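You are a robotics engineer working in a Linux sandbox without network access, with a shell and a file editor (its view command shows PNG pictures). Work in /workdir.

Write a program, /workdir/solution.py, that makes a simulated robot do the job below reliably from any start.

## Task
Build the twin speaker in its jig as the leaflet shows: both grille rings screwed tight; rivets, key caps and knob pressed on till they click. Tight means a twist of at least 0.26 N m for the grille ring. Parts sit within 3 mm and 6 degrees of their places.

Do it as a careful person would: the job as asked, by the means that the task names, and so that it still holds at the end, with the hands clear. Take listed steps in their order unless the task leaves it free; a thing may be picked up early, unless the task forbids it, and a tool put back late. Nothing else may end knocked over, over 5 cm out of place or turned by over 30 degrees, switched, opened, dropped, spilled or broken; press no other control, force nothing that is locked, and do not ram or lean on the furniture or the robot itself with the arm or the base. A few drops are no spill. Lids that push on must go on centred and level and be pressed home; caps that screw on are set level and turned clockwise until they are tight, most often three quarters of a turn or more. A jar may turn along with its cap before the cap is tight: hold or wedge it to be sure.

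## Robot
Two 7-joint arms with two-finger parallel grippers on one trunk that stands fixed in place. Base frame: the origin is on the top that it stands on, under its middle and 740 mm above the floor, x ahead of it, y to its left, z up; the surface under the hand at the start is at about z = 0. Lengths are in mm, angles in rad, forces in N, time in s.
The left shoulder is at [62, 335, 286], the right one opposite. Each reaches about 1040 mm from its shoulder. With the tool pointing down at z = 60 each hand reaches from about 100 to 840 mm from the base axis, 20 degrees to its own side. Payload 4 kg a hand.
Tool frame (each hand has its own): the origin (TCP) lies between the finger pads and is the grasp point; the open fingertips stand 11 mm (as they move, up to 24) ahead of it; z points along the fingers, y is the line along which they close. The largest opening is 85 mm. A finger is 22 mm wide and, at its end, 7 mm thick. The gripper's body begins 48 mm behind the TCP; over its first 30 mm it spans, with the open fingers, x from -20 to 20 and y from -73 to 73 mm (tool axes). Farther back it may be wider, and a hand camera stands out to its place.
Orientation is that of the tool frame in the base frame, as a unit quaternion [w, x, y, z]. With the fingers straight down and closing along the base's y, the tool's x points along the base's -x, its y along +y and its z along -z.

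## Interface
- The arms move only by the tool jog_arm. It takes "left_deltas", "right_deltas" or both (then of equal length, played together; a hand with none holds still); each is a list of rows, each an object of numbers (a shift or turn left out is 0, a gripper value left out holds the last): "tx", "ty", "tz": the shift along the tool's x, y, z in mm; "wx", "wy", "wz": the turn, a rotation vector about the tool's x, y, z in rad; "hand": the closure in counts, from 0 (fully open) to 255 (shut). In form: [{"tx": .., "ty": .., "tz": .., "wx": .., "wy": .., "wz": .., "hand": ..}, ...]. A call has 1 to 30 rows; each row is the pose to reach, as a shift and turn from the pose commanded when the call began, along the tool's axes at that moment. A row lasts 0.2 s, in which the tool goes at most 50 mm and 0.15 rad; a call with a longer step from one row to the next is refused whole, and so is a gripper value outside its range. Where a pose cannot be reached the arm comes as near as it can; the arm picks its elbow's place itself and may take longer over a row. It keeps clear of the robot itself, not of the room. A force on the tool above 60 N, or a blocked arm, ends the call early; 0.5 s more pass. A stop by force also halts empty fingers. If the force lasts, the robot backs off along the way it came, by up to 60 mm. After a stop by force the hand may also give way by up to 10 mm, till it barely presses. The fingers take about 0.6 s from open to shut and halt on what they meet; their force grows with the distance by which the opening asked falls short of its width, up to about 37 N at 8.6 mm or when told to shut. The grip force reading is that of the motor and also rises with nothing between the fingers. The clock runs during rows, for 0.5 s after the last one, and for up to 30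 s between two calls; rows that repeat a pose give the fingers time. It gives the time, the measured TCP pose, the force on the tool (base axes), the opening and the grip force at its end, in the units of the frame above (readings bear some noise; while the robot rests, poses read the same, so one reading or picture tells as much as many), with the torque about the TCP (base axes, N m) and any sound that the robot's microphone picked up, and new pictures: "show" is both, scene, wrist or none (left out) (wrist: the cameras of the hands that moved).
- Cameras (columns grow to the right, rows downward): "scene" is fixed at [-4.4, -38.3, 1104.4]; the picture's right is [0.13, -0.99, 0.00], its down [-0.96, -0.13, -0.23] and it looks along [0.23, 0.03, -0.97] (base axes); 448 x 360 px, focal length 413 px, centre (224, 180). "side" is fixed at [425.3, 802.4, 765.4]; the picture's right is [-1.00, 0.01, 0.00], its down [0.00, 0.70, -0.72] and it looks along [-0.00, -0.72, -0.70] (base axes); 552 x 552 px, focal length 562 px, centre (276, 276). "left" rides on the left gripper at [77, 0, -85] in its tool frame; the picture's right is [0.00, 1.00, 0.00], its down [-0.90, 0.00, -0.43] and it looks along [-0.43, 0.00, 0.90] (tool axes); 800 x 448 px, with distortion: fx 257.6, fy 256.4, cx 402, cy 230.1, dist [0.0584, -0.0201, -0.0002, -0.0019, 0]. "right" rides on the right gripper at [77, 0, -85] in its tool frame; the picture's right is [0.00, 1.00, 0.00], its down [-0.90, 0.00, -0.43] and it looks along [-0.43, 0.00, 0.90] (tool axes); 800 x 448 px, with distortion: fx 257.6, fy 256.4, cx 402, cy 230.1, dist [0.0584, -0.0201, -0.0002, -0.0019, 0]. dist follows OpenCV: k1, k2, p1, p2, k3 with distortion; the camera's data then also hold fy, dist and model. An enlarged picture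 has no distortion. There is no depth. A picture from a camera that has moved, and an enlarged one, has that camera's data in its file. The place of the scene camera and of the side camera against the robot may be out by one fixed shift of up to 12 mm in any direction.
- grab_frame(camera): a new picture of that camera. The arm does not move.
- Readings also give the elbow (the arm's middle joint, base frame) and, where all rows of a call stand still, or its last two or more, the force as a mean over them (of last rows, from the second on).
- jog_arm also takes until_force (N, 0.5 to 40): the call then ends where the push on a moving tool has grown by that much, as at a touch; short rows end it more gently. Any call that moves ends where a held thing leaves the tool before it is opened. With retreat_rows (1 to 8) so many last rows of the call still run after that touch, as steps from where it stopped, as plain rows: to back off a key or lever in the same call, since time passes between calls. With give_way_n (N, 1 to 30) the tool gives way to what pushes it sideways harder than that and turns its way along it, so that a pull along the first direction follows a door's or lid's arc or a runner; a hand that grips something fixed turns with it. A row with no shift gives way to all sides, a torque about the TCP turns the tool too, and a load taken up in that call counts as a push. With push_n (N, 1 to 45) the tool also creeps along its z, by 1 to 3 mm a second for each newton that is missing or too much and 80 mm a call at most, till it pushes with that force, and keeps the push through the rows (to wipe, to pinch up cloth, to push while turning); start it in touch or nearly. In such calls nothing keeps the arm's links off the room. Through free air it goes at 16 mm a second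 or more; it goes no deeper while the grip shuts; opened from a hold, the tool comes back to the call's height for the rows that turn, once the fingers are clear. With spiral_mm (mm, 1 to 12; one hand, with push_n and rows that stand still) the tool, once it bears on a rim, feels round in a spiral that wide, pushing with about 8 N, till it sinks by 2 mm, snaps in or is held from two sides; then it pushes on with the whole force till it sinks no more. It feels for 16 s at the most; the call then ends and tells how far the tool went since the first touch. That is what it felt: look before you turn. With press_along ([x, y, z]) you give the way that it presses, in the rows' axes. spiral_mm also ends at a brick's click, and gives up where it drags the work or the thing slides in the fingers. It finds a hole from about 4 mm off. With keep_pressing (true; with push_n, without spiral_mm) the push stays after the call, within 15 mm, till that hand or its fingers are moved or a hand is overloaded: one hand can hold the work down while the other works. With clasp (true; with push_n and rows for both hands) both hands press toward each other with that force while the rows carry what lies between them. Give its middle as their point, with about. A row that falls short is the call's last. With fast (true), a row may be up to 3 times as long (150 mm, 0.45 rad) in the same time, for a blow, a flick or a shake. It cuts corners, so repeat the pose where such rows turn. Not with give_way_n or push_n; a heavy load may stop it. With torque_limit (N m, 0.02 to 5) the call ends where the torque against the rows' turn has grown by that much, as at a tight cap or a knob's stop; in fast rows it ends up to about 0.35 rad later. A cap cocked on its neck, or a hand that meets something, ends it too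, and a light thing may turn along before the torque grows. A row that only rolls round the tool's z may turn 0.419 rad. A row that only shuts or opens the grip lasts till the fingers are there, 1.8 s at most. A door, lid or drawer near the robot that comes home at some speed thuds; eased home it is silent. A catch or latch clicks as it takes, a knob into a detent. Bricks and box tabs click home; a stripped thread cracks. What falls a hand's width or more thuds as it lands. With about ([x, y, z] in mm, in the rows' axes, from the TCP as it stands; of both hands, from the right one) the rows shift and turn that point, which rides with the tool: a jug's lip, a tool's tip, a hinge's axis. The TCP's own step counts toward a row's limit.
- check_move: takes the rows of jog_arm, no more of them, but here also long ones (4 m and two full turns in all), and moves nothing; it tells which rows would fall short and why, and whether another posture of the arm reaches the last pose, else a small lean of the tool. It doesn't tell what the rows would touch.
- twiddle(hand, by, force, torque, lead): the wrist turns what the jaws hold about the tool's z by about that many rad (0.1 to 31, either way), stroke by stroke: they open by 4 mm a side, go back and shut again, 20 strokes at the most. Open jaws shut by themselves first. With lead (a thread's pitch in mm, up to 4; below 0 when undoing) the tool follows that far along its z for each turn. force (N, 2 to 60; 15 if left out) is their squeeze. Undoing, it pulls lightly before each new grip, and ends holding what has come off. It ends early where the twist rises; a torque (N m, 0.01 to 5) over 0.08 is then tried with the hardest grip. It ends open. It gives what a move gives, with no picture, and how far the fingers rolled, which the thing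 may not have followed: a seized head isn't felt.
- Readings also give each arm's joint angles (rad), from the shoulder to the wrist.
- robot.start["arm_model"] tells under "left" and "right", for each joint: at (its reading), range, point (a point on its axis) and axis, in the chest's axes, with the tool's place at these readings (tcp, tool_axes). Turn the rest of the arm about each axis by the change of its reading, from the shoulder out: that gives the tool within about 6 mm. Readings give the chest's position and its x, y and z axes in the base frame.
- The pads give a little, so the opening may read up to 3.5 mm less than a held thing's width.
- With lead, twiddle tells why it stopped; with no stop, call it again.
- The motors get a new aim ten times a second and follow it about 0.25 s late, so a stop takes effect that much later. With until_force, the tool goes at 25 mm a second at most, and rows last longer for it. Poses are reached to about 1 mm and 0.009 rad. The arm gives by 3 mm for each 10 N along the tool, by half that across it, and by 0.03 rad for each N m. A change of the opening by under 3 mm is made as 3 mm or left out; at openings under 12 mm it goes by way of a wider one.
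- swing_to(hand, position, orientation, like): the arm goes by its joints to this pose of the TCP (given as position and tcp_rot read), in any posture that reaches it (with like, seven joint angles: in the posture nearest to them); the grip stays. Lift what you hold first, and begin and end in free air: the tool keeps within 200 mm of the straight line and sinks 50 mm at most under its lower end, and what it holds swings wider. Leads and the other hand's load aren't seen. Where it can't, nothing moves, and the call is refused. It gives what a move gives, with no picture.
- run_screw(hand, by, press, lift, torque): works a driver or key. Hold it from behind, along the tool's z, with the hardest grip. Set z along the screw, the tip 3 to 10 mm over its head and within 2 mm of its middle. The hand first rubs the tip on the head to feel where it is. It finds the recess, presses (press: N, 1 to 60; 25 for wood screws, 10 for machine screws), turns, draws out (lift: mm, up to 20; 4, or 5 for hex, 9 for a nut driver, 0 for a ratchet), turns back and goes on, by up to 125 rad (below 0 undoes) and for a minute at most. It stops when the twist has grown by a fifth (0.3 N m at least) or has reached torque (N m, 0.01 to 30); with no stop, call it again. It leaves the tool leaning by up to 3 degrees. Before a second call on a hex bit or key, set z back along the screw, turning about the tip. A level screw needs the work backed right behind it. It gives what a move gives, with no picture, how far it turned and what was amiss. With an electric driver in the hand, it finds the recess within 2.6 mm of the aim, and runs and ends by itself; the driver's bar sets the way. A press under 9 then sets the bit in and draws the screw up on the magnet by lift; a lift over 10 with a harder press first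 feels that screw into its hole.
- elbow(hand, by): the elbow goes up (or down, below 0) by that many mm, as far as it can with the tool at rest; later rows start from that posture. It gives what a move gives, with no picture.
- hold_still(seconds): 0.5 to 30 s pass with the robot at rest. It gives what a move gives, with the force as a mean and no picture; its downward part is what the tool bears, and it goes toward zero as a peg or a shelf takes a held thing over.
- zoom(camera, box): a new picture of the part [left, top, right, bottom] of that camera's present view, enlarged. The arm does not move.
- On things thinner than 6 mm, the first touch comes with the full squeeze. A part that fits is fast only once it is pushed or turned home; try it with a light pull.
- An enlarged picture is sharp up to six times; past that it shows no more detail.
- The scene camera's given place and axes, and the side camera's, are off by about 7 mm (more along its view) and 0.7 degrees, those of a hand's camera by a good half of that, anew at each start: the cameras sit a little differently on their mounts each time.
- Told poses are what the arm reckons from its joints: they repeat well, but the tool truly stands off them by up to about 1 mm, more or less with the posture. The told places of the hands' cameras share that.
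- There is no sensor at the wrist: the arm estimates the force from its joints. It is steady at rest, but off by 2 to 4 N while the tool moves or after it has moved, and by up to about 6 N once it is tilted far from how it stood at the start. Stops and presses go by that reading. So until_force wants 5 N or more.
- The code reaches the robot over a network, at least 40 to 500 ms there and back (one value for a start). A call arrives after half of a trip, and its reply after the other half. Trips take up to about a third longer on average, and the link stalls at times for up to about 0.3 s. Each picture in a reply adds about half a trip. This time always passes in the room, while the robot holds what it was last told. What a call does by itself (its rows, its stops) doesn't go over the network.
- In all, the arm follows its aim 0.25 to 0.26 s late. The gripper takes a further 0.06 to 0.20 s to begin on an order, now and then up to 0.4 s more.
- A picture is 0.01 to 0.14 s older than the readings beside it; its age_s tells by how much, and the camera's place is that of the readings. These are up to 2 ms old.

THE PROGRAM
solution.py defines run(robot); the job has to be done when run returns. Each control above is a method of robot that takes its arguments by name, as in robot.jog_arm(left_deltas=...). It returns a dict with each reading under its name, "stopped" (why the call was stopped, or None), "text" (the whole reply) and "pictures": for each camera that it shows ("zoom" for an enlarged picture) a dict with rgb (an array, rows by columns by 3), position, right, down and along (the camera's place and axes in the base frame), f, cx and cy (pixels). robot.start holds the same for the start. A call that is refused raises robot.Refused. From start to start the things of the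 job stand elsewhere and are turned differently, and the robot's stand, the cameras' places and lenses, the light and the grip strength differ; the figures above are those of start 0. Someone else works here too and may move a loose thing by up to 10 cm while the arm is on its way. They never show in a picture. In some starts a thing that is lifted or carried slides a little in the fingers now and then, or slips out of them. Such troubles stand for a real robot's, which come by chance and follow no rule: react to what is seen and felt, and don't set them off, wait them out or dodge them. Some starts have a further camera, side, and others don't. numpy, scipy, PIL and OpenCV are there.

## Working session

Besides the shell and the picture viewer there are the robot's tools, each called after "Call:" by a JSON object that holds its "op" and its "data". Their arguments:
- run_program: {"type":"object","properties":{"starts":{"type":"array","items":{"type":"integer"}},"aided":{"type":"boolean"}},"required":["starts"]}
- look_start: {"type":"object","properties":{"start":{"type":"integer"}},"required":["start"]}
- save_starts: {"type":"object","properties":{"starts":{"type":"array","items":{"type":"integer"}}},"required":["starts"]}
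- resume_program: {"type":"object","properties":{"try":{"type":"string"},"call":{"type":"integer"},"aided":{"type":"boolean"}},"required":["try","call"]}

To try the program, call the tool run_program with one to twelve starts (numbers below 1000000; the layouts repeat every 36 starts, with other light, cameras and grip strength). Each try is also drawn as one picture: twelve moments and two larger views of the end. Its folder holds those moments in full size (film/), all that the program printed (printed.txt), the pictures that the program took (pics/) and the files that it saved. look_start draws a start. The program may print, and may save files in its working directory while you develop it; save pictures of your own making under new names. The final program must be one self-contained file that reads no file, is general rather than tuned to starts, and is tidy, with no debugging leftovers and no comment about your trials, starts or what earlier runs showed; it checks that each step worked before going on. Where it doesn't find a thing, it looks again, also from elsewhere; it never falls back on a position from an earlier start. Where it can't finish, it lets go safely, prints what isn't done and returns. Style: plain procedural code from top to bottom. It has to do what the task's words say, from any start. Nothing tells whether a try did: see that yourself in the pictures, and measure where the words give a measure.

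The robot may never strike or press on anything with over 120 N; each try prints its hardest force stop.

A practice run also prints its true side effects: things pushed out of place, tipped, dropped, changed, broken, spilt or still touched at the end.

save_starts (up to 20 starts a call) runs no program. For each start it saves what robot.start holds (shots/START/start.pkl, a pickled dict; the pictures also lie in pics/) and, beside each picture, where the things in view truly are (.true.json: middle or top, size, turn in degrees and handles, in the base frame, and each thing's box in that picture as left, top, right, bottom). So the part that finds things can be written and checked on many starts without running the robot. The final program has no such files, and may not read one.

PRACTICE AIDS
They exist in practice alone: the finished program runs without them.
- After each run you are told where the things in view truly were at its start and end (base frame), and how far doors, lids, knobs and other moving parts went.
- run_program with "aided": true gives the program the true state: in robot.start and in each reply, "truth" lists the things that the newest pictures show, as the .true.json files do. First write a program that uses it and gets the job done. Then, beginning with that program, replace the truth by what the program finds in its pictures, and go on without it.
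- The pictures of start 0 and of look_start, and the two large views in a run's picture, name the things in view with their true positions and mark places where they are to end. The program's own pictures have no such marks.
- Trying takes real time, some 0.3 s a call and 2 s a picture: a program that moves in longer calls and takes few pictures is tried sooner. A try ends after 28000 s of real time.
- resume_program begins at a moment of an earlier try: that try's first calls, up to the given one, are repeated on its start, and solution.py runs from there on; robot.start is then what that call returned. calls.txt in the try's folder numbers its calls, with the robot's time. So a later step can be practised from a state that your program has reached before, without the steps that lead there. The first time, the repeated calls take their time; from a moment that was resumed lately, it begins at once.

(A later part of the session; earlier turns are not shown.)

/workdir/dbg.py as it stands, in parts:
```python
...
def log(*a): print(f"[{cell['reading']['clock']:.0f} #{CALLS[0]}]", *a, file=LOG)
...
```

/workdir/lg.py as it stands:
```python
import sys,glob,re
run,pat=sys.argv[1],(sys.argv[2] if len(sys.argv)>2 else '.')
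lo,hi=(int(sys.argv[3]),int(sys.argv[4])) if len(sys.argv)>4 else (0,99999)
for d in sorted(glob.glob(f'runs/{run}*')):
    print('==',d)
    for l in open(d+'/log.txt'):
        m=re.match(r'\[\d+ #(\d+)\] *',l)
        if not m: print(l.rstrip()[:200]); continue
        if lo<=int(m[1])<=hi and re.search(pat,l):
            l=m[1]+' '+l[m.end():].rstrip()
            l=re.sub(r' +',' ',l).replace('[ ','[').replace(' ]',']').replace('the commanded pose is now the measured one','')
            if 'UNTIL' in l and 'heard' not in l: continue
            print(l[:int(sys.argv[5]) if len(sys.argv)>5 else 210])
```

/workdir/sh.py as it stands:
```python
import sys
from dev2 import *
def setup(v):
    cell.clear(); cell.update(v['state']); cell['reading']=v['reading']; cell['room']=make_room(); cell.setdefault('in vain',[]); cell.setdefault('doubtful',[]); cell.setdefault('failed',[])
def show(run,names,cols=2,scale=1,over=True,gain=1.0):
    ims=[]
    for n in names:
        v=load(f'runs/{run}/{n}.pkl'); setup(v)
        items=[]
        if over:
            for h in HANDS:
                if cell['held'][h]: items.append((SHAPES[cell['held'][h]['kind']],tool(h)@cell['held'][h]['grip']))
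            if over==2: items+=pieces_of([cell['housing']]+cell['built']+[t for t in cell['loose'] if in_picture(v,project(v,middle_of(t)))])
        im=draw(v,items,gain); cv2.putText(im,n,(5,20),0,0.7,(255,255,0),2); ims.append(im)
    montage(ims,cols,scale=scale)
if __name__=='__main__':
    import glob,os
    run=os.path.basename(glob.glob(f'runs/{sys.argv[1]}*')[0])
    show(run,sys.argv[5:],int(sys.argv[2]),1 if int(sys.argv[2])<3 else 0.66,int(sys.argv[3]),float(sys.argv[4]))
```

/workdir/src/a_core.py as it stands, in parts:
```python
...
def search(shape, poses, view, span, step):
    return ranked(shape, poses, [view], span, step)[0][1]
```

Call:
{"op": "run_program", "data": {"starts": [112,113,114,115,116,117,118,119,120,121,122,123]}}

```text
start 112: the program ran to its end; ended at 1454 s after 589 calls; force stops 0; side effects: none; picture: runs/037_start112/film.png
truly, at the start (base frame, mm): battery pack middle [120.0, 154.0, 10.0], turned 6.0 degrees; felt pad middle [327.0, 236.0, 8.0], turned -76.0 degrees; felt pad middle [151.0, 392.0, 8.0], turned -81.0 degrees; amplifier board middle [441.0, 181.0, 15.0], turned -147.0 degrees; front panel middle [445.0, 396.0, 7.0], turned -11.0 degrees; speaker driver middle [343.0, -284.0, 17.0], turned -62.0 degrees; speaker driver middle [607.0, -310.0, 17.0], turned 155.0 degrees; grille ring middle [254.0, -143.0, 10.0], turned 11.0 degrees; grille ring middle [368.0, -152.0, 10.0], turned 39.0 degrees; push rivet middle [532.0, 159.0, 12.0], turned 57.0 degrees; push rivet middle [235.0, 53.0, 10.0], turned -158.0 degrees; push rivet middle [393.0, -37.0, 7.0], turned 2.0 degrees; push rivet middle [451.0, -232.0, 12.0], turned 156.0 degrees; white key cap middle [368.0, -350.0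, 6.0], turned -116.0 degrees; yellow key cap middle [183.0, 82.0, 6.0], turned 55.0 degrees; volume knob middle [421.0, -224.0, 9.0], turned -145.0 degrees
truly, at the end (base frame, mm): battery pack middle [310.0, 41.0, 22.0], turned -90.0 degrees; felt pad middle [310.0, 109.0, 20.0], turned -89.0 degrees; felt pad middle [310.0, -28.0, 20.0], turned -90.0 degrees; amplifier board middle [310.0, 40.0, 50.0], turned -89.0 degrees; front panel middle [310.0, 41.0, 55.0], turned -89.0 degrees; speaker driver middle [311.0, -25.0, 53.0], turned 14.0 degrees; speaker driver middle [308.0, 107.0, 53.0], turned 80.0 degrees; grille ring middle [311.0, -25.0, 64.0], turned -31.0 degrees; grille ring middle [309.0, 107.0, 64.0], turned 176.0 degrees; push rivet middle [275.0, -61.0, 53.0], turned -177.0 degrees; push rivet middle [347.0, -61.0, 53.0], turned 90.0 degrees; push rivet middle [346.0, 141.0, 53.0], turned -26.0 degrees; push rivet middle [274.0, 141.0, 53.0], turned 176.0 degrees; red key cap middle [294.0, 57.0, 62.0], turned 115.0 degrees; white key cap middle [294.0, 39.0, 62.0], turned -24.0 degrees; yellow key cap middle [295.0, 21.0, 62.0], turned 25.0 degrees
The speaker is built.

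start 113: the program ran to its end; ended at 1316 s after 525 calls; force stops 0; side effects: none; picture: runs/037_start113/film.png
truly, at the start (base frame, mm): battery pack middle [225.0, 318.0, 10.0], turned 19.0 degrees; felt pad middle [386.0, 409.0, 8.0], turned 128.0 degrees; felt pad middle [343.0, 538.0, 8.0], turned 147.0 degrees; amplifier board middle [431.0, 201.0, 15.0], turned -106.0 degrees; front panel middle [494.0, 473.0, 7.0], turned 91.0 degrees; speaker driver middle [97.0, -86.0, 17.0], turned 115.0 degrees; speaker driver middle [362.0, -196.0, 17.0], turned -69.0 degrees; grille ring middle [479.0, -152.0, 10.0], turned 88.0 degrees; grille ring middle [444.0, -282.0, 10.0], turned 24.0 degrees; push rivet middle [252.0, -74.0, 12.0], turned 11.0 degrees; push rivet middle [531.0, 52.0, 12.0], turned 55.0 degrees; push rivet middle [495.0, 98.0, 12.0], turned 133.0 degrees; push rivet middle [223.0, -40.0, 12.0], turned 6.0 degrees; red key cap middle [156.0, -99.0, 6.0], turned -33.0 degrees; white key cap middle [364.0, -405.0, 6.0], turned 171.0 degrees; yellow key cap middle [588.0, -247.0, 6.0], turned 46.0 degrees
truly, at the end (base frame, mm): battery pack middle [310.0, 91.0, 22.0], turned -89.0 degrees; felt pad middle [311.0, 22.0, 20.0], turned -90.0 degrees; felt pad middle [310.0, 158.0, 20.0], turned 91.0 degrees; amplifier board middle [310.0, 91.0, 50.0], turned -90.0 degrees; front panel middle [310.0, 91.0, 55.0], turned 91.0 degrees; speaker driver middle [310.0, 24.0, 53.0], turned -155.0 degrees; speaker driver middle [310.0, 157.0, 53.0], turned -99.0 degrees; grille ring middle [309.0, 157.0, 64.0], turned -150.0 degrees; grille ring middle [311.0, 25.0, 64.0], turned -76.0 degrees; push rivet middle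 [275.0, -11.0, 53.0], turned -10.0 degrees; push rivet middle [274.0, 191.0, 53.0], turned -55.0 degrees; push rivet middle [346.0, 192.0, 53.0], turned 168.0 degrees; push rivet middle [347.0, -10.0, 53.0], turned 47.0 degrees; red key cap middle [294.0, 109.0, 62.0], turned 132.0 degrees; white key cap middle [294.0, 91.0, 62.0], turned -87.0 degrees; yellow key cap middle [294.0, 73.0, 62.0], turned 121.0 degrees
The speaker is built.

start 114: the program ran to its end; ended at 1295 s after 546 calls; force stops 0; side effects: none; picture: runs/037_start114/film.png
truly, at the start (base frame, mm): battery pack middle [327.0, 303.0, 10.0], turned 153.0 degrees; felt pad middle [164.0, 334.0, 8.0], turned -110.0 degrees; felt pad middle [217.0, 426.0, 8.0], turned -50.0 degrees; amplifier board middle [492.0, 210.0, 15.0], turned -56.0 degrees; front panel middle [433.0, 408.0, 7.0], turned -90.0 degrees; speaker driver middle [293.0, -193.0, 17.0], turned 175.0 degrees; speaker driver middle [225.0, -181.0, 17.0], turned -93.0 degrees; grille ring middle [322.0, -306.0, 10.0], turned -123.0 degrees; grille ring middle [245.0, -84.0, 10.0], turned -46.0 degrees; push rivet middle [225.0, 164.0, 7.0], turned 44.0 degrees; push rivet middle [619.0, -234.0, 12.0], turned -10.0 degrees; push rivet middle [420.0, 169.0, 12.0], turned 69.0 degrees; push rivet middle [486.0, -255.0, 12.0], turned 15.0 degrees; red key cap middle [523.0, 1.0, 6.0], turned 121.0 degrees; white key cap middle [495.0, -74.0, 6.0], turned -179.0 degrees; yellow key cap middle [412.0, 104.0, 6.0], turned -93.0 degrees
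truly, at the end (base frame, mm): battery pack middle [309.0, 91.0, 22.0], turned 90.0 degrees; felt pad middle [309.0, 158.0, 20.0], turned -90.0 degrees; felt pad middle [310.0, 22.0, 20.0], turned -90.0 degrees; amplifier board middle [310.0, 91.0, 50.0], turned -90.0 degrees; front panel middle [310.0, 91.0, 55.0], turned -90.0 degrees; speaker driver middle [309.0, 157.0, 53.0], turned 130.0 degrees; speaker driver middle [311.0, 25.0, 53.0], turned 56.0 degrees; grille ring middle [310.0, 25.0, 64.0], turned 48.0 degrees; grille ring middle [309.0, 157.0, 64.0], turned 120.0 degrees; push rivet middle [346.0, 192.0, 53.0], turned -145.0 degrees; push rivet middle [347.0, -10.0, 53.0], turned 175.0 degrees; push rivet middle [275.0, -11.0, 53.0], turned -70.0 degrees; push rivet middle [274.0, 191.0, 53.0], turned -48.0 degrees; red key cap middle [294.0, 109.0, 62.0], turned 121.0 degrees; white key cap middle [294.0, 91.0, 62.0], turned -84.0 degrees; yellow key cap middle [294.0, 73.0, 62.0], turned 17.0 degrees
The speaker is built.

start 115: the program ran to its end; ended at 1350 s after 529 calls; force stops 0; side effects: none; picture: runs/037_start115/film.png
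truly, at the start (base frame, mm): battery pack middle [202.0, 370.0, 10.0], turned 160.0 degrees; felt pad middle [110.0, 113.0, 8.0], turned 78.0 degrees; felt pad middle [286.0, 573.0, 8.0], turned -20.0 degrees; amplifier board middle [489.0, 235.0, 15.0], turned 58.0 degrees; front panel middle [560.0, 429.0, 7.0], turned 71.0 degrees; speaker driver middle [314.0, -223.0, 17.0], turned 69.0 degrees; speaker driver middle [503.0, -287.0, 17.0], turned 67.0 degrees; grille ring middle [602.0, -222.0, 10.0], turned 127.0 degrees; grille ring middle [512.0, -202.0, 10.0], turned 91.0 degrees; push rivet middle [480.0, 118.0, 12.0], turned 166.0 degrees; push rivet middle [196.0, 148.0, 12.0], turned -120.0 degrees; push rivet middle [311.0, -78.0, 12.0], turned 39.0 degrees; push rivet middle [377.0, -120.0, 12.0], turned 23.0 degrees; red key cap middle [438.0, -173.0, 6.0], turned 152.0 degrees; white key cap middle [455.0, -90.0, 6.0], turned -64.0 degrees; yellow key cap middle [203.0, 60.0, 6.0], turned 23.0 degrees
truly, at the end (base frame, mm): battery pack middle [309.0, 91.0, 22.0], turned 90.0 degrees; felt pad middle [309.0, 22.0, 20.0], turned -91.0 degrees; felt pad middle [309.0, 159.0, 20.0], turned -89.0 degrees; amplifier board middle [310.0, 91.0, 50.0], turned -90.0 degrees; front panel middle [310.0, 91.0, 55.0], turned 90.0 degrees; speaker driver middle [310.0, 25.0, 53.0], turned 129.0 degrees; speaker driver middle [309.0, 157.0, 53.0], turned -8.0 degrees; grille ring middle [310.0, 25.0, 64.0], turned 12.0 degrees; grille ring middle [309.0, 157.0, 64.0], turned 169.0 degrees; push rivet middle [274.0, -10.0, 53.0], turned -106.0 degrees; push rivet middle [346.0, -10.0, 53.0], turned 150.0 degrees; push rivet middle [274.0, 191.0, 53.0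], turned -38.0 degrees; push rivet middle [346.0, 192.0, 53.0], turned -37.0 degrees; red key cap middle [294.0, 109.0, 62.0], turned 116.0 degrees; white key cap middle [294.0, 91.0, 62.0], turned -64.0 degrees; yellow key cap middle [294.0, 73.0, 62.0], turned 128.0 degrees
The speaker is built.

start 116: the program ran to its end; ended at 1135 s after 504 calls; force stops 0; side effects: none; picture: runs/037_start116/film.png
truly, at the start (base frame, mm): battery pack middle [324.0, 266.0, 10.0], turned -88.0 degrees; felt pad middle [224.0, 261.0, 8.0], turned -104.0 degrees; felt pad middle [322.0, 354.0, 8.0], turned -47.0 degrees; amplifier board middle [424.0, 178.0, 15.0], turned -96.0 degrees; front panel middle [436.0, 431.0, 7.0], turned -80.0 degrees; speaker driver middle [548.0, -184.0, 17.0], turned -105.0 degrees; speaker driver middle [148.0, 14.0, 17.0], turned -121.0 degrees; grille ring middle [328.0, -302.0, 10.0], turned 77.0 degrees; grille ring middle [427.0, -452.0, 10.0], turned 91.0 degrees; push rivet middle [411.0, -193.0, 12.0], turned -11.0 degrees; push rivet middle [448.0, -198.0, 12.0], turned -79.0 degrees; push rivet middle [536.0, -35.0, 12.0], turned 21.0 degrees; push rivet middle [567.0, -303.0, 12.0], turned -95.0 degrees; red key cap middle [333.0, -199.0, 6.0], turned -90.0 degrees; white key cap middle [309.0, -233.0, 6.0], turned -165.0 degrees; yellow key cap middle [463.0, 96.0, 6.0], turned 97.0 degrees
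truly, at the end (base frame, mm): battery pack middle [309.0, 40.0, 22.0], turned -90.0 degrees; felt pad middle [310.0, 108.0, 20.0], turned 90.0 degrees; felt pad middle [311.0, -28.0, 20.0], turned 91.0 degrees; amplifier board middle [311.0, 41.0, 50.0], turned -90.0 degrees; front panel middle [310.0, 40.0, 55.0], turned -89.0 degrees; speaker driver middle [309.0, 105.0, 53.0], turned 165.0 degrees; speaker driver middle [310.0, -26.0, 53.0], turned -75.0 degrees; grille ring middle [310.0, -26.0, 64.0], turned -127.0 degrees; grille ring middle [309.0, 106.0, 64.0], turned -164.0 degrees; push rivet middle [275.0, -61.0, 53.0], turned -33.0 degrees; push rivet middle [274.0, 141.0, 53.0], turned 21.0 degrees; push rivet middle [347.0, -60.0, 53.0], turned -52.0 degrees; push rivet middle [346.0, 142.0, 53.0], turned 51.0 degrees; red key cap middle [295.0, 59.0, 62.0], turned -90.0 degrees; white key cap middle [295.0, 41.0, 62.0], turned 165.0 degrees; yellow key cap middle [295.0, 23.0, 62.0], turned 143.0 degrees
The speaker is built.

start 117: the program ran to its end; ended at 2110 s after 740 calls; force stops 0; side effects: none; picture: runs/037_start117/film.png
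truly, at the start (base frame, mm): battery pack middle [318.0, 241.0, 10.0], turned 174.0 degrees; felt pad middle [157.0, 264.0, 8.0], turned 118.0 degrees; felt pad middle [141.0, 73.0, 8.0], turned -42.0 degrees; amplifier board middle [479.0, 162.0, 15.0], turned -66.0 degrees; front panel middle [453.0, 352.0, 7.0], turned 81.0 degrees; speaker driver middle [446.0, 54.0, 17.0], turned 80.0 degrees; speaker driver middle [384.0, -226.0, 17.0], turned 155.0 degrees; grille ring middle [621.0, -316.0, 10.0], turned -60.0 degrees; grille ring middle [176.0, -299.0, 10.0], turned -110.0 degrees; push rivet middle [531.0, -46.0, 12.0], turned -75.0 degrees; push rivet middle [255.0, 169.0, 12.0], turned 30.0 degrees; push rivet middle [334.0, -301.0, 12.0], turned 112.0 degrees; push rivet middle [301.0, -216.0, 12.0], turned 33.0 degrees; red key cap middle [450.0, -289.0, 6.0], turned 75.0 degrees; white key cap middle [504.0, -190.0, 6.0], turned -176.0 degrees; yellow key cap middle [468.0, -194.0, 6.0], turned -66.0 degrees
truly, at the end (base frame, mm): battery pack middle [310.0, -10.0, 22.0], turned -89.0 degrees; felt pad middle [310.0, 58.0, 20.0], turned -90.0 degrees; felt pad middle [311.0, -78.0, 20.0], turned -89.0 degrees; amplifier board middle [310.0, -10.0, 50.0], turned -90.0 degrees; front panel middle [310.0, -10.0, 55.0], turned 90.0 degrees; speaker driver middle [310.0, 56.0, 53.0], turned 20.0 degrees; speaker driver middle [311.0, -76.0, 53.0], turned -129.0 degrees; grille ring middle [309.0, 56.0, 64.0], turned 35.0 degrees; grille ring middle [310.0, -76.0, 64.0], turned 125.0 degrees; push rivet middle [346.0, 91.0, 53.0], turned 60.0 degrees; push rivet middle [346.0, -111.0, 53.0], turned -165.0 degrees; push rivet middle [274.0,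 91.0, 53.0], turned 115.0 degrees; push rivet middle [274.0, -111.0, 53.0], turned -172.0 degrees; red key cap middle [294.0, 8.0, 62.0], turned 150.0 degrees; white key cap middle [294.0, -10.0, 62.0], turned -106.0 degrees; yellow key cap middle [294.0, -28.0, 62.0], turned -52.0 degrees
The speaker is built.

start 118: the program ran to its end; ended at 1249 s after 529 calls; force stops 0; side effects: none; picture: runs/037_start118/film.png
truly, at the start (base frame, mm): battery pack middle [158.0, 387.0, 10.0], turned -108.0 degrees; felt pad middle [196.0, 251.0, 8.0], turned -157.0 degrees; felt pad middle [332.0, 447.0, 8.0], turned 157.0 degrees; amplifier board middle [434.0, 280.0, 15.0], turned 42.0 degrees; front panel middle [494.0, 449.0, 7.0], turned 4.0 degrees; speaker driver middle [505.0, 14.0, 17.0], turned -69.0 degrees; speaker driver middle [482.0, -151.0, 17.0], turned 21.0 degrees; grille ring middle [385.0, -120.0, 10.0], turned 157.0 degrees; grille ring middle [157.0, -68.0, 10.0], turned -34.0 degrees; push rivet middle [309.0, 306.0, 12.0], turned 55.0 degrees; push rivet middle [452.0, 92.0, 12.0], turned -72.0 degrees; push rivet middle [222.0, -290.0, 12.0], turned -94.0 degrees; push rivet middle [332.0, -111.0, 12.0], turned -24.0 degrees; red key cap middle [484.0, 154.0, 6.0], turned 120.0 degrees; white key cap middle [583.0, -147.0, 6.0], turned 177.0 degrees; yellow key cap middle [411.0, -59.0, 6.0], turned 14.0 degrees
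truly, at the end (base frame, mm): battery pack middle [310.0, 91.0, 22.0], turned 90.0 degrees; felt pad middle [311.0, 22.0, 20.0], turned -90.0 degrees; felt pad middle [310.0, 158.0, 20.0], turned 90.0 degrees; amplifier board middle [310.0, 91.0, 50.0], turned -90.0 degrees; front panel middle [310.0, 90.0, 55.0], turned -90.0 degrees; speaker driver middle [309.0, 156.0, 53.0], turned -129.0 degrees; speaker driver middle [311.0, 24.0, 53.0], turned 81.0 degrees; grille ring middle [309.0, 156.0, 64.0], turned -64.0 degrees; grille ring middle [310.0, 24.0, 64.0], turned 146.0 degrees; push rivet middle [275.0, -11.0, 53.0], turned 44.0 degrees; push rivet middle [274.0, 191.0, 53.0], turned 88.0 degrees; push rivet middle [347.0, -10.0, 53.0], turned -119.0 degrees; push rivet middle [346.0, 192.0, 53.0], turned -35.0 degrees; red key cap middle [294.0, 109.0, 62.0], turned 46.0 degrees; white key cap middle [294.0, 91.0, 62.0], turned -2.0 degrees; yellow key cap middle [294.0, 73.0, 62.0], turned 105.0 degrees
The speaker is built.

start 119: the program ran to its end; ended at 1331 s after 574 calls; force stops 0; side effects: none; picture: runs/037_start119/film.png
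truly, at the start (base frame, mm): battery pack middle [419.0, 110.0, 10.0], turned -71.0 degrees; felt pad middle [192.0, 296.0, 8.0], turned -138.0 degrees; felt pad middle [290.0, 473.0, 8.0], turned 179.0 degrees; amplifier board middle [344.0, 312.0, 15.0], turned -76.0 degrees; front panel middle [465.0, 497.0, 7.0], turned -44.0 degrees; speaker driver middle [162.0, -124.0, 17.0], turned -160.0 degrees; speaker driver middle [263.0, -312.0, 17.0], turned -45.0 degrees; grille ring middle [417.0, -193.0, 10.0], turned 22.0 degrees; grille ring middle [164.0, 55.0, 10.0], turned 173.0 degrees; push rivet middle [400.0, 189.0, 12.0], turned -108.0 degrees; push rivet middle [177.0, 153.0, 12.0], turned -102.0 degrees; push rivet middle [528.0, -121.0, 12.0], turned -2.0 degrees; push rivet middle [476.0, 180.0, 12.0], turned -80.0 degrees; red key cap middle [330.0, -197.0, 6.0], turned 50.0 degrees; white key cap middle [315.0, -156.0, 6.0], turned -84.0 degrees; yellow key cap middle [491.0, -244.0, 6.0], turned -158.0 degrees
truly, at the end (base frame, mm): battery pack middle [310.0, 90.0, 22.0], turned -90.0 degrees; felt pad middle [309.0, 159.0, 20.0], turned 91.0 degrees; felt pad middle [310.0, 22.0, 20.0], turned -89.0 degrees; amplifier board middle [310.0, 91.0, 50.0], turned -90.0 degrees; front panel middle [310.0, 91.0, 55.0], turned -89.0 degrees; speaker driver middle [311.0, 24.0, 53.0], turned -179.0 degrees; grille ring middle [309.0, 157.0, 64.0], turned 159.0 degrees; grille ring middle [310.0, 25.0, 64.0], turned 132.0 degrees; push rivet middle [275.0, -11.0, 53.0], turned 139.0 degrees; push rivet middle [347.0, -10.0, 53.0], turned 102.0 degrees; push rivet middle [346.0, 192.0, 53.0], turned -57.0 degrees; push rivet middle [274.0,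 191.0, 53.0], turned 111.0 degrees; red key cap middle [294.0, 109.0, 62.0], turned 20.0 degrees; white key cap middle [294.0, 91.0, 62.0], turned -114.0 degrees; yellow key cap middle [294.0, 73.0, 62.0], turned -82.0 degrees; volume knob middle [322.0, 91.0, 65.0], turned 66.0 degrees
The speaker is built.

start 120: the program ran to its end; ended at 1707 s after 646 calls; force stops 0; side effects: none; picture: runs/037_start120/film.png
truly, at the start (base frame, mm): battery pack middle [214.0, 198.0, 10.0], turned 45.0 degrees; felt pad middle [187.0, 49.0, 8.0], turned -31.0 degrees; felt pad middle [235.0, 431.0, 8.0], turned -32.0 degrees; amplifier board middle [475.0, 60.0, 15.0], turned -93.0 degrees; front panel middle [485.0, 369.0, 7.0], turned 129.0 degrees; speaker driver middle [539.0, -272.0, 17.0], turned -9.0 degrees; speaker driver middle [444.0, -331.0, 17.0], turned 139.0 degrees; grille ring middle [453.0, -249.0, 10.0], turned -6.0 degrees; grille ring middle [317.0, -281.0, 10.0], turned 174.0 degrees; push rivet middle [413.0, -41.0, 12.0], turned 13.0 degrees; push rivet middle [449.0, 7.0, 12.0], turned 70.0 degrees; push rivet middle [447.0, -176.0, 12.0], turned 32.0 degrees; push rivet middle [124.0, -231.0, 12.0], turned -3.0 degrees; red key cap middle [311.0, -356.0, 6.0], turned 163.0 degrees; white key cap middle [363.0, -407.0, 6.0], turned -46.0 degrees; yellow key cap middle [346.0, -214.0, 6.0], turned 62.0 degrees
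truly, at the end (base frame, mm): battery pack middle [309.0, -10.0, 22.0], turned -90.0 degrees; felt pad middle [310.0, 58.0, 20.0], turned -90.0 degrees; felt pad middle [311.0, -77.0, 20.0], turned -90.0 degrees; amplifier board middle [310.0, -10.0, 50.0], turned -90.0 degrees; front panel middle [309.0, -10.0, 55.0], turned 90.0 degrees; speaker driver middle [309.0, 56.0, 53.0], turned -88.0 degrees; speaker driver middle [310.0, -76.0, 53.0], turned -131.0 degrees; grille ring middle [309.0, 56.0, 64.0], turned 70.0 degrees; grille ring middle [310.0, -76.0, 64.0], turned 119.0 degrees; push rivet middle [274.0, 91.0, 53.0], turned -136.0 degrees; push rivet middle [346.0, 92.0, 53.0], turned -96.0 degrees; push rivet middle [346.0, -110.0, 53.0], turned 10.0 degrees; push rivet middle [274.0, -111.0, 53.0], turned 102.0 degrees; red key cap middle [294.0, 8.0, 62.0], turned 13.0 degrees; white key cap middle [294.0, -10.0, 62.0], turned 59.0 degrees; yellow key cap middle [294.0, -28.0, 62.0], turned 137.0 degrees
The speaker is built.

start 121: the program ran to its end; ended at 1564 s after 624 calls; force stops 0; side effects: none; picture: runs/037_start121/film.png
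truly, at the start (base frame, mm): 
truly, at the end (base frame, mm): battery pack middle [260.0, -60.0, 22.0], turned -89.0 degrees; felt pad middle [261.0, -127.0, 20.0], turned -89.0 degrees; felt pad middle [259.0, 9.0, 20.0], turned -90.0 degrees; amplifier board middle [260.0, -60.0, 50.0], turned -90.0 degrees; front panel middle [260.0, -60.0, 55.0], turned -89.0 degrees; speaker driver middle [261.0, -125.0, 53.0], turned 122.0 degrees; speaker driver middle [259.0, 7.0, 53.0], turned 76.0 degrees; grille ring middle [260.0, -126.0, 64.0], turned 117.0 degrees; grille ring middle [259.0, 6.0, 64.0], turned 156.0 degrees; push rivet middle [295.0, 42.0, 53.0], turned -178.0 degrees; push rivet middle [297.0, -160.0, 53.0], turned 81.0 degrees; push rivet middle [225.0, -161.0, 53.0], turned -102.0 degrees; push rivet middle [223.0, 41.0, 53.0], turned -176.0 degrees; red key cap middle [245.0, -42.0, 62.0], turned 147.0 degrees; white key cap middle [244.0, -60.0, 62.0], turned -123.0 degrees; yellow key cap middle [244.0, -78.0, 62.0], turned -20.0 degrees
The speaker is built.

start 122: the program ran to its end; ended at 2088 s after 762 calls; force stops 0; side effects: none; picture: runs/037_start122/film.png
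truly, at the start (base frame, mm): battery pack middle [165.0, 374.0, 10.0], turned -39.0 degrees; felt pad middle [172.0, 40.0, 8.0], turned 32.0 degrees; felt pad middle [200.0, 452.0, 8.0], turned -79.0 degrees; amplifier board middle [154.0, 173.0, 15.0], turned -161.0 degrees; front panel middle [475.0, 295.0, 7.0], turned -98.0 degrees; speaker driver middle [500.0, 27.0, 17.0], turned -162.0 degrees; speaker driver middle [451.0, -486.0, 17.0], turned 151.0 degrees; grille ring middle [548.0, -287.0, 10.0], turned -57.0 degrees; grille ring middle [605.0, -390.0, 10.0], turned 130.0 degrees; push rivet middle [456.0, 85.0, 12.0], turned 175.0 degrees; push rivet middle [439.0, -18.0, 12.0], turned -7.0 degrees; push rivet middle [211.0, -212.0, 12.0], turned 98.0 degrees; push rivet middle [524.0, -98.0, 12.0], turned -86.0 degrees; red key cap middle [400.0, -112.0, 6.0], turned -55.0 degrees; white key cap middle [429.0, -282.0, 6.0], turned 57.0 degrees; yellow key cap middle [303.0, -329.0, 6.0], turned 47.0 degrees
truly, at the end (base frame, mm): battery pack middle [309.0, -10.0, 22.0], turned -90.0 degrees; felt pad middle [310.0, 58.0, 20.0], turned -90.0 degrees; felt pad middle [310.0, -78.0, 20.0], turned -90.0 degrees; amplifier board middle [310.0, -10.0, 50.0], turned -90.0 degrees; front panel middle [310.0, -11.0, 55.0], turned -90.0 degrees; speaker driver middle [310.0, 56.0, 53.0], turned 138.0 degrees; speaker driver middle [311.0, -76.0, 53.0], turned -104.0 degrees; grille ring middle [309.0, 55.0, 64.0], turned 39.0 degrees; grille ring middle [310.0, -77.0, 64.0], turned 70.0 degrees; push rivet middle [274.0, 91.0, 53.0], turned -146.0 degrees; push rivet middle [346.0, -111.0, 53.0], turned -22.0 degrees; push rivet middle [274.0,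 -111.0, 53.0], turned -97.0 degrees; push rivet middle [346.0, 91.0, 53.0], turned 100.0 degrees; red key cap middle [295.0, 8.0, 62.0], turned -131.0 degrees; white key cap middle [294.0, -10.0, 62.0], turned 132.0 degrees; yellow key cap middle [294.0, -28.0, 62.0], turned 47.0 degrees
The speaker is built.

start 123: the program ran to its end; ended at 1655 s after 656 calls; force stops 0; side effects: none; picture: runs/037_start123/film.png
truly, at the start (base frame, mm): battery pack middle [501.0, 218.0, 10.0], turned -73.0 degrees; felt pad middle [122.0, 226.0, 8.0], turned -77.0 degrees; felt pad middle [358.0, 367.0, 8.0], turned 78.0 degrees; amplifier board middle [448.0, 104.0, 15.0], turned -74.0 degrees; front panel middle [481.0, 436.0, 7.0], turned -87.0 degrees; speaker driver middle [427.0, -245.0, 17.0], turned 103.0 degrees; speaker driver middle [255.0, -355.0, 17.0], turned 28.0 degrees; grille ring middle [117.0, -17.0, 10.0], turned -143.0 degrees; grille ring middle [387.0, -142.0, 10.0], turned 6.0 degrees; push rivet middle [471.0, -147.0, 12.0], turned 23.0 degrees; push rivet middle [520.0, -301.0, 12.0], turned -93.0 degrees; push rivet middle [517.0, -395.0, 12.0], turned 98.0 degrees; push rivet middle [359.0, -219.0, 12.0], turned -84.0 degrees; red key cap middle [517.0, -15.0, 6.0], turned 113.0 degrees; white key cap middle [558.0, -311.0, 6.0], turned -36.0 degrees; yellow key cap middle [173.0, 64.0, 6.0], turned -112.0 degrees
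truly, at the end (base frame, mm): battery pack middle [310.0, 39.0, 22.0], turned 90.0 degrees; felt pad middle [311.0, -28.0, 20.0], turned 91.0 degrees; felt pad middle [310.0, 107.0, 20.0], turned -90.0 degrees; amplifier board middle [311.0, 39.0, 50.0], turned -89.0 degrees; front panel middle [310.0, 39.0, 55.0], turned -89.0 degrees; speaker driver middle [309.0, 105.0, 53.0], turned 10.0 degrees; speaker driver middle [311.0, -27.0, 53.0], turned -19.0 degrees; grille ring middle [310.0, -27.0, 64.0], turned 31.0 degrees; grille ring middle [309.0, 105.0, 64.0], turned 115.0 degrees; push rivet middle [347.0, -61.0, 53.0], turned -30.0 degrees; push rivet middle [345.0, 141.0, 53.0], turned -72.0 degrees; push rivet middle [273.0, 141.0, 53.0], turned 114.0 degrees; push rivet middle [275.0, -61.0, 53.0], turned 99.0 degrees; red key cap middle [294.0, 57.0, 62.0], turned 54.0 degrees; white key cap middle [295.0, 39.0, 62.0], turned 56.0 degrees; yellow key cap middle [295.0, 21.0, 62.0], turned -141.0 degrees
The speaker is built.
```

```bash
cd /workdir; python3 lg.py 037 'LOST|on top|find again|no grasp|None|drag|REFUSED|thud|crack|force on|SEAT knob|no way' 0 9999 110 | cut -c1-120; cat > stat.py <<'E'
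import sys,glob,re,numpy as np,collections
S=collections.defaultdict(list)
for d in sorted(sum((glob.glob(f'runs/{r}_*') for r in sys.argv[1:]),[])):
    for l in open(d+'/log.txt'):
        m=re.search(r'SEAT ([a-z ]+) ([\d.]+) ([\d.]+)',l)
        if m: S[m[1]].append((float(m[2]),float(m[3])))
for k,v in S.items():
    v=np.array(v); print(k,len(v),'found min',np.sort(v[:,0])[:3],'off max',np.sort(v[:,1])[-3:])
E
mv stat.py seatstat.py; python3 seatstat.py 035 037
```

```text
== runs/037_start112
179 find again push rivet [393.27 -36.24 25.] 30
313 find again push rivet [230.24 50.69 25.] 130
345 find again push rivet [450. 114.18 25.] 130
587 SEAT knob 0.86 0.41 [0.03 0.16 -0.32] [-0.78 3.72 0.]
== runs/037_start113
47 find again felt pad [342.49 538.86 25.] 130
520 on top [0.64 -0.52 0.29]
523 SEAT knob 0.83 0.48 [-0.2 0.08 0.38] [-0.58 4.93 -0.]
== runs/037_start114
201 find again push rivet [225. 163.55 25.] 30
544 SEAT knob 0.82 0.66 [0.47 -0.3 0.14] [-0.48 5.36 0.]
== runs/037_start115
304 REFUSED swing_to it found no way there; nothing moved
305 REFUSED swing_to it found no way there; nothing moved
420 find again red key cap [437.57 -173.55 25.] 130
522 on top [0.4 -0.2 0.5]
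525 SEAT knob 0.79 0.83 [0.43 0.58 -0.16] [-2.83 4.42 0.]
== runs/037_start116
499 on top [0.31 0.13 0.87]
502 SEAT knob 0.83 0.77 [-0.17 0.67 -0.1] [-4.4 2.73 0.]
== runs/037_start117
47 no way to vantage
57 LOST felt pad
57 find again felt pad [267.9 -47.77 25.] 130
313 LOST push rivet
313 find again push rivet [414.79 -117.08 25.] 130
335 no grasp [-0.73 -1.98 4.28]
336 find again push rivet [425.91 -132.19 25.] 130
357 no grasp [3.6 -0.19 5.56]
358 find again push rivet [426.11 -132.51 25.] 130
389 find again push rivet [450. 164.34 25.] 130
415 LOST push rivet
415 find again push rivet [449.44 148.51 25.] 130
619 find again grille ring [310.88 -78.72 25.] 130
738 SEAT knob 0.85 0.88 [0.48 -0.45 -0.54] [-0.02 1.54 -0.]
== runs/037_start118
109 find again battery pack [157.35 387.35 25.] 130
527 SEAT knob 0.86 1.11 [0.25 -0.2 1.03] [0.88 1.87 0.]
== runs/037_start119
140 find again amplifier board [343.85 311.7 25.] 130
335 REFUSED swing_to it found no way there; nothing moved
568 on top [0.36 -0.15 1.19]
571 SEAT knob 0.86 0.06 [-0.03 0.01 0.] [-2.33 0.57 -0.]
== runs/037_start120
145 LOST front panel
145 find again front panel [484. 369.5 25.] 130
189 LOST push rivet
189 find again push rivet [438.99 -4.34 25.] 130
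268 LOST push rivet
268 find again push rivet [415.37 123.25 25.] 130
306 find again push rivet [533.16 223.06 25.] 30
413 REFUSED swing_to it found no way there; nothing moved
414 REFUSED swing_to it found no way there; nothing moved
415 REFUSED swing_to it found no way there; nothing moved
416 REFUSED swing_to it found no way there; nothing moved
640 SEAT knob 0.81 0.32 [-0.24 -0.05 -0.17] [-2.25 -0.48 -0.]
== runs/037_start121
151 LOST front panel
151 find again front panel [383.27 251.02 25.] 130
269 LOST push rivet
269 find again push rivet [116.51 11.05 25.] 130
295 REFUSED swing_to it found no way there; nothing moved
296 REFUSED swing_to it found no way there; nothing moved
494 LOST white key cap
494 find again white key cap [118.36 -82.77 25.] 130
526 find again white key cap [400. -9.37 25.] 130
620 SEAT knob 0.91 0.6 [0.14 0.47 0.28] [2. 4.54 -0.]
== runs/037_start122
53 find again felt pad [171.58 40.26 25.] 130
79 LOST felt pad
79 find again felt pad [349.8 -234.68 25.] 130
144 LOST felt pad
144 find again felt pad [338.5 -144.06 25.] 130
189 LOST battery pack
189 find again battery pack [245.23 353.97 25.] 130
271 LOST amplifier board
271 find again amplifier board [299.48 239.69 25.] 130
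294 >> swing_to ['heard: thud', 'stopped (right hand): the held thing left the tool; '] {'heard': 'thud'}
322 find again amplifier board [521.29 -151.45 25.] 30
604 LOST grille ring
604 find again grille ring [605.92 -389.7 25.] 130
760 SEAT knob 0.84 1.23 [0.45 -1.07 -0.34] [-0.21 3.18 -0.]
== runs/037_start123
156 LOST front panel
156 find again front panel [316.98 46.44 25.] 130
185 find again front panel [375. 365.34 25.] 130
402 REFUSED swing_to it found no way there; nothing moved
403 REFUSED swing_to it found no way there; nothing moved
505 LOST red key cap
505 find again red key cap [517.18 -15.38 25.] 130
537 find again red key cap [450. 114.38 25.] 130
652 SEAT knob 0.8 0.52 [0.05 -0.48 0.08] [1.18 2.74 0.]
felt pad 49 found min [0.72 0.74 0.85] off max [1.76 2.8  3.77]
battery pack 24 found min [0.98 0.98 0.99] off max [1.2  1.24 1.41]
amplifier board 24 found min [0.87 0.9  0.9 ] off max [1.16 1.16 1.27]
front panel 24 found min [0.8  0.82 0.83] off max [1.24 1.37 1.57]
push rivet 96 found min [0.8  0.81 0.82] off max [1.2  1.26 1.57]
speaker driver 48 found min [0.93 0.94 0.95] off max [1.16 1.18 1.21]
grille ring 99 found min [0.26 0.32 0.98] off max [2.81 2.83 2.89]
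red key cap 24 found min [0.99 0.99 0.99] off max [0.79 0.81 0.9 ]
white key cap 23 found min [1. 1. 1.] off max [0.89 0.95 1.07]
yellow key cap 23 found min [1. 1. 1.] off max [0.85 0.98 0.98]
knob 23 found min [0.79 0.8  0.81] off max [1.11 1.23 1.48]
```

```bash
cd /workdir; python3 lg.py 037_start122 '.' 258 345 190 | cut -c1-200 | head -50; python3 lg.py 037_start117 '.' 600 665 150 | cut -c1-160 | head -50
```

```text
== runs/037_start122
258 set down [300. 240.22 0.39] [0.04 0.08 0.06]
260 PLAN amplifier board ('right', 14.1, array([0., -0., -1.]), 65.8, [])
266 look1 amplifier board 0.99 [-0.41 -0.03 0.] 0.0
268 look2 amplifier board 0.96 [0.46 -0.22 0.28] [300.05 239.97 0.66]
270 right [300.3, 240.4, 31.1] F [-0.9, 1.3, 4.4] T [-0.06, -0.04, -0.1] w 54.1 35.7
271 LOST amplifier board
271 right [300.2, 240.1, 65.9] F [-1.8, 1.1, 0.0] T [-0.13, -0.11, 0.05] w 54.1 0.0
271 find again amplifier board [299.48 239.69 25.] 130
280 strays [([333.0, 99.0, 31.0], 0.17, 0.2), ([301.0, 96.0, 74.0], 0.35, 0.22), ([287.0, 98.0, 30.0], 0.36, 0.1), ([326.0, 101.0, 38.0], 0.39, 0.18), ([282.0, 102.0, 10.0], 0.92, 0.0), ([29
294 >> swing_to ['heard: thud', 'stopped (right hand): the held thing left the tool; '] {'heard': 'thud'}
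296 survey [('front panel', [475.0, 295.0, 6.0], 0.95), ('rack', [450.0, -95.0, 8.0], 0.9), ('grille ring', [606.0, -389.0, 10.0], 1.0), ('grille ring', [548.0, -287.0, 10.0], 0.99), ('speak
322 survey [('front panel', [475.0, 295.0, 6.0], 0.98), ('rack', [451.0, -95.0, 8.0], 1.0), ('amplifier board', [521.0, -151.0, 14.0], 0.9), ('grille ring', [548.0, -287.0, 10.0], 0.98), ('g
322 find again amplifier board [521.29 -151.45 25.] 30
329 strays [([521.0, -152.0, 15.0], 0.0, 0.92), ([525.0, -141.0, 35.0], 0.16, 0.29), ([538.0, -150.0, 15.0], 0.0, 0.46), ([506.0, -153.0, 18.0], 0.47, 0.0), ([510.0, -152.0, 9.0], 0.53, 0.0)
336 strays [([520.0, -152.0, 15.0], 0.01, 0.93), ([529.0, -140.0, 36.0], 0.04, 0.3), ([520.0, -152.0, 15.0], 0.01, 0.94)]
336 PLAN amplifier board ('right', 12.6, array([-0., 0., -1.]), 64, [])
339 look1 amplifier board 0.98 [0.16 0.26 0.] 0.0
341 look2 amplifier board 0.96 [0.43 0.03 1.07] [521.01 -151.3 1.07]
343 right [521.2, -153.5, 31.1] F [-1.6, 1.7, 3.0] T [-0.3, -0.25, -0.13] w 51.8 35.9
344 place amplifier board right 8.0
== runs/037_start117
602 held 0.99 [0.15 -0. -0.31] [-0.53 3.66 4.92]
603 locate front panel [0.96 0.97] [-0.95 -0.38 -0.31] 3.8 [310.17 -11.11 47.32]
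603 peg 0.9 [0.34 -1.46 0.]
605 touch grille ring (0, 0) [0.68 -0.09 -0.83] [-1.29 2.68 3.93]
605 right [310.8, -78.1, 87.0] F [-0.7, -1.9, 1.5] T [0.38, -0.12, 0.04] w 57.7 40.3
608 SEAT grille ring 0.99 1.13 [-0.12 0.74 0.73] [-2.56 -0.6 0.]
610 >> twiddle ['fingers rolled: 9.425', 'strokes: 5', 'stopped: the twist at the wrist rose to the torque asked for'] {'fingers rolled': 9.425, 'stro
610 right [309.9, -76.4, 81.3] F [-0.5, 0.4, 0.1] T [0.01, -0.05, 0.07] w 72.2 0.2
613 SEAT grille ring 0.26 0.26 [-0.09 0.23 0.02] [-0.45 1.15 0.]
615 SEAT grille ring 0.32 0.44 [0.39 0.04 0.05] [0.25 1.65 -0.]
617 >> twiddle ['fingers rolled: -11.711', 'strokes: 5', 'stopped: it has come off its thread and is still held'] {'fingers rolled': -11.711, 'strokes
617 right [310.9, -76.2, 93.6] F [0.6, 0.3, -0.7] T [-0.03, 0.14, 0.09] w 57.3 39.8
619 find again grille ring [310.88 -78.72 25.] 130
626 strays [([311.0, -75.0, 68.0], 0.02, 0.92), ([311.0, -75.0, 68.0], 0.02, 0.92), ([301.0, -113.0, 31.0], 1.45, 0.35)]
633 strays [([311.0, -75.0, 68.0], 0.01, 0.94), ([312.0, -74.0, 71.0], 2.22, 0.41), ([314.0, -67.0, 54.0], 1.22, 0.33), ([311.0, -75.0, 68.0], 0.01, 0
633 PLAN grille ring ('right', 21.1, array([-0., -0., -1.]), 70, [])
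636 look1 grille ring 1.0 [-0.03 -0.34 -0.49] 0.0
638 look2 grille ring 0.99 [0.06 0.07 0.08] [311.03 -75.73 57.75]
640 right [311.1, -75.4, 86.6] F [-1.1, -1.7, 1.4] T [0.28, -0.27, 0.12] w 57.7 39.7
641 place grille ring right 6.2
643 held 0.99 [-0.36 -0.12 -0.7] [5.21 -28.11 1.04]
644 locate front panel [0.97 0.94] [0.25 0.77 0.54] -2.4 [310.42 -10.35 47.86]
644 peg 0.62 [0.34 0.33 0.]
646 touch grille ring (0, 0) [-0.07 -0.18 -0.18] [0.49 2.97 -0.63]
646 right [310.4, -76.4, 86.2] F [-0.9, -0.8, -0.4] T [0.11, -0.15, 0.01] w 57.7 37.9
649 SEAT grille ring 1.0 0.35 [-0.04 -0.3 0.13] [-0.26 -1.22 0.]
651 >> twiddle ['fingers rolled: 9.442', 'strokes: 5', 'stopped: the twist at the wrist rose to the torque asked for'] {'fingers rolled': 9.442, 'stro
651 right [308.6, -75.7, 83.9] F [-1.0, -0.5, 1.1] T [0.09, -0.19, 0.03] w 71.4 0.0
654 SEAT grille ring 0.99 1.31 [-1.14 -0.43 0.03] [2.27 -3.64 0.]
654 checkpoint 13
654 PLAN red key cap ('right', 13.3, array([0., 0., -1.]), 25.3, [])
658 look1 red key cap 1.0 [-0.11 -0.1 0.] 0.0
660 look2 red key cap 0.99 [-0.01 -0.05 0.29] [449.9 -288.79 0.29]
662 right [449.8, -288.4, 26.8] F [-0.2, -0.1, -1.2] T [0.05, -0.08, 0.1] w 13.3 39.9
663 place red key cap right 10.7
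```

```bash
cd /workdir; grep -h -A1 LOST runs/03[0-9]*/log.txt runs/029*/log.txt | grep -v '^--' | sed 's/\[[0-9]* #[0-9]*\]//' | paste - - | sed -E 's/(left|right) \[.*\] w/w/; s/ +/ /g' | sort | awk '{printf "%s; ", $0}' | sed 's/LOST//g' | cut -c1-3000; echo; ls runs/037_start117/seat1[12]*png; python3 sh.py 037_start117 2 1 1.0 seat12 seat12_2 seat12_3 seat12_5
```

```text
  amplifier board	 w 13.6 2.7;   amplifier board	 w 54.1 0.0;   battery pack	 w 0.0 20.4;   battery pack	 w 0.0 22.3;   battery pack	 w 0.0 28.6;   battery pack	 w 12.0 3.1;   battery pack	 w 4.0 3.3;   battery pack	 w 9.1 2.2;   felt pad	 w 0.0 20.0;   felt pad	 w 0.0 22.0;   felt pad	 w 0.0 26.5;   felt pad	 w 0.0 28.5;   felt pad	 w 0.0 29.0;   felt pad	 w 0.0 32.0;   front panel	 w 0.0 22.4;   front panel	 w 0.0 22.6;   front panel	 w 0.0 24.7;   grille ring	 w 57.6 0.7;   knob	 w 0.0 17.7;   knob	 w 0.0 22.4;   push rivet	 w 0.0 19.9;   push rivet	 w 0.0 20.2;   push rivet	 w 0.0 20.2;   push rivet	 w 0.0 20.6;   push rivet	 w 0.0 20.8;   push rivet	 w 0.0 21.9;   push rivet	 w 0.0 22.0;   push rivet	 w 0.0 22.3;   push rivet	 w 0.0 22.4;   push rivet	 w 0.0 24.7;   push rivet	 w 0.0 25.0;   push rivet	 w 0.0 28.8;   push rivet	 w 0.0 29.5;   push rivet	 w 0.0 30.3;   push rivet	 w 0.0 32.0;   push rivet	 w 0.0 32.1;   push rivet	 w 0.0 32.6;   red key cap	 w 3.2 22.4;   speaker driver	 w 0.8 2.6;   white key cap	 w 3.0 2.5;   white key cap	 w 4.8 23.9; 

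runs/037_start117/seat11.png
runs/037_start117/seat11_2.png
runs/037_start117/seat12.png
runs/037_start117/seat12_2.png
runs/037_start117/seat12_3.png
runs/037_start117/seat12_4.png
runs/037_start117/seat12_5.png
```

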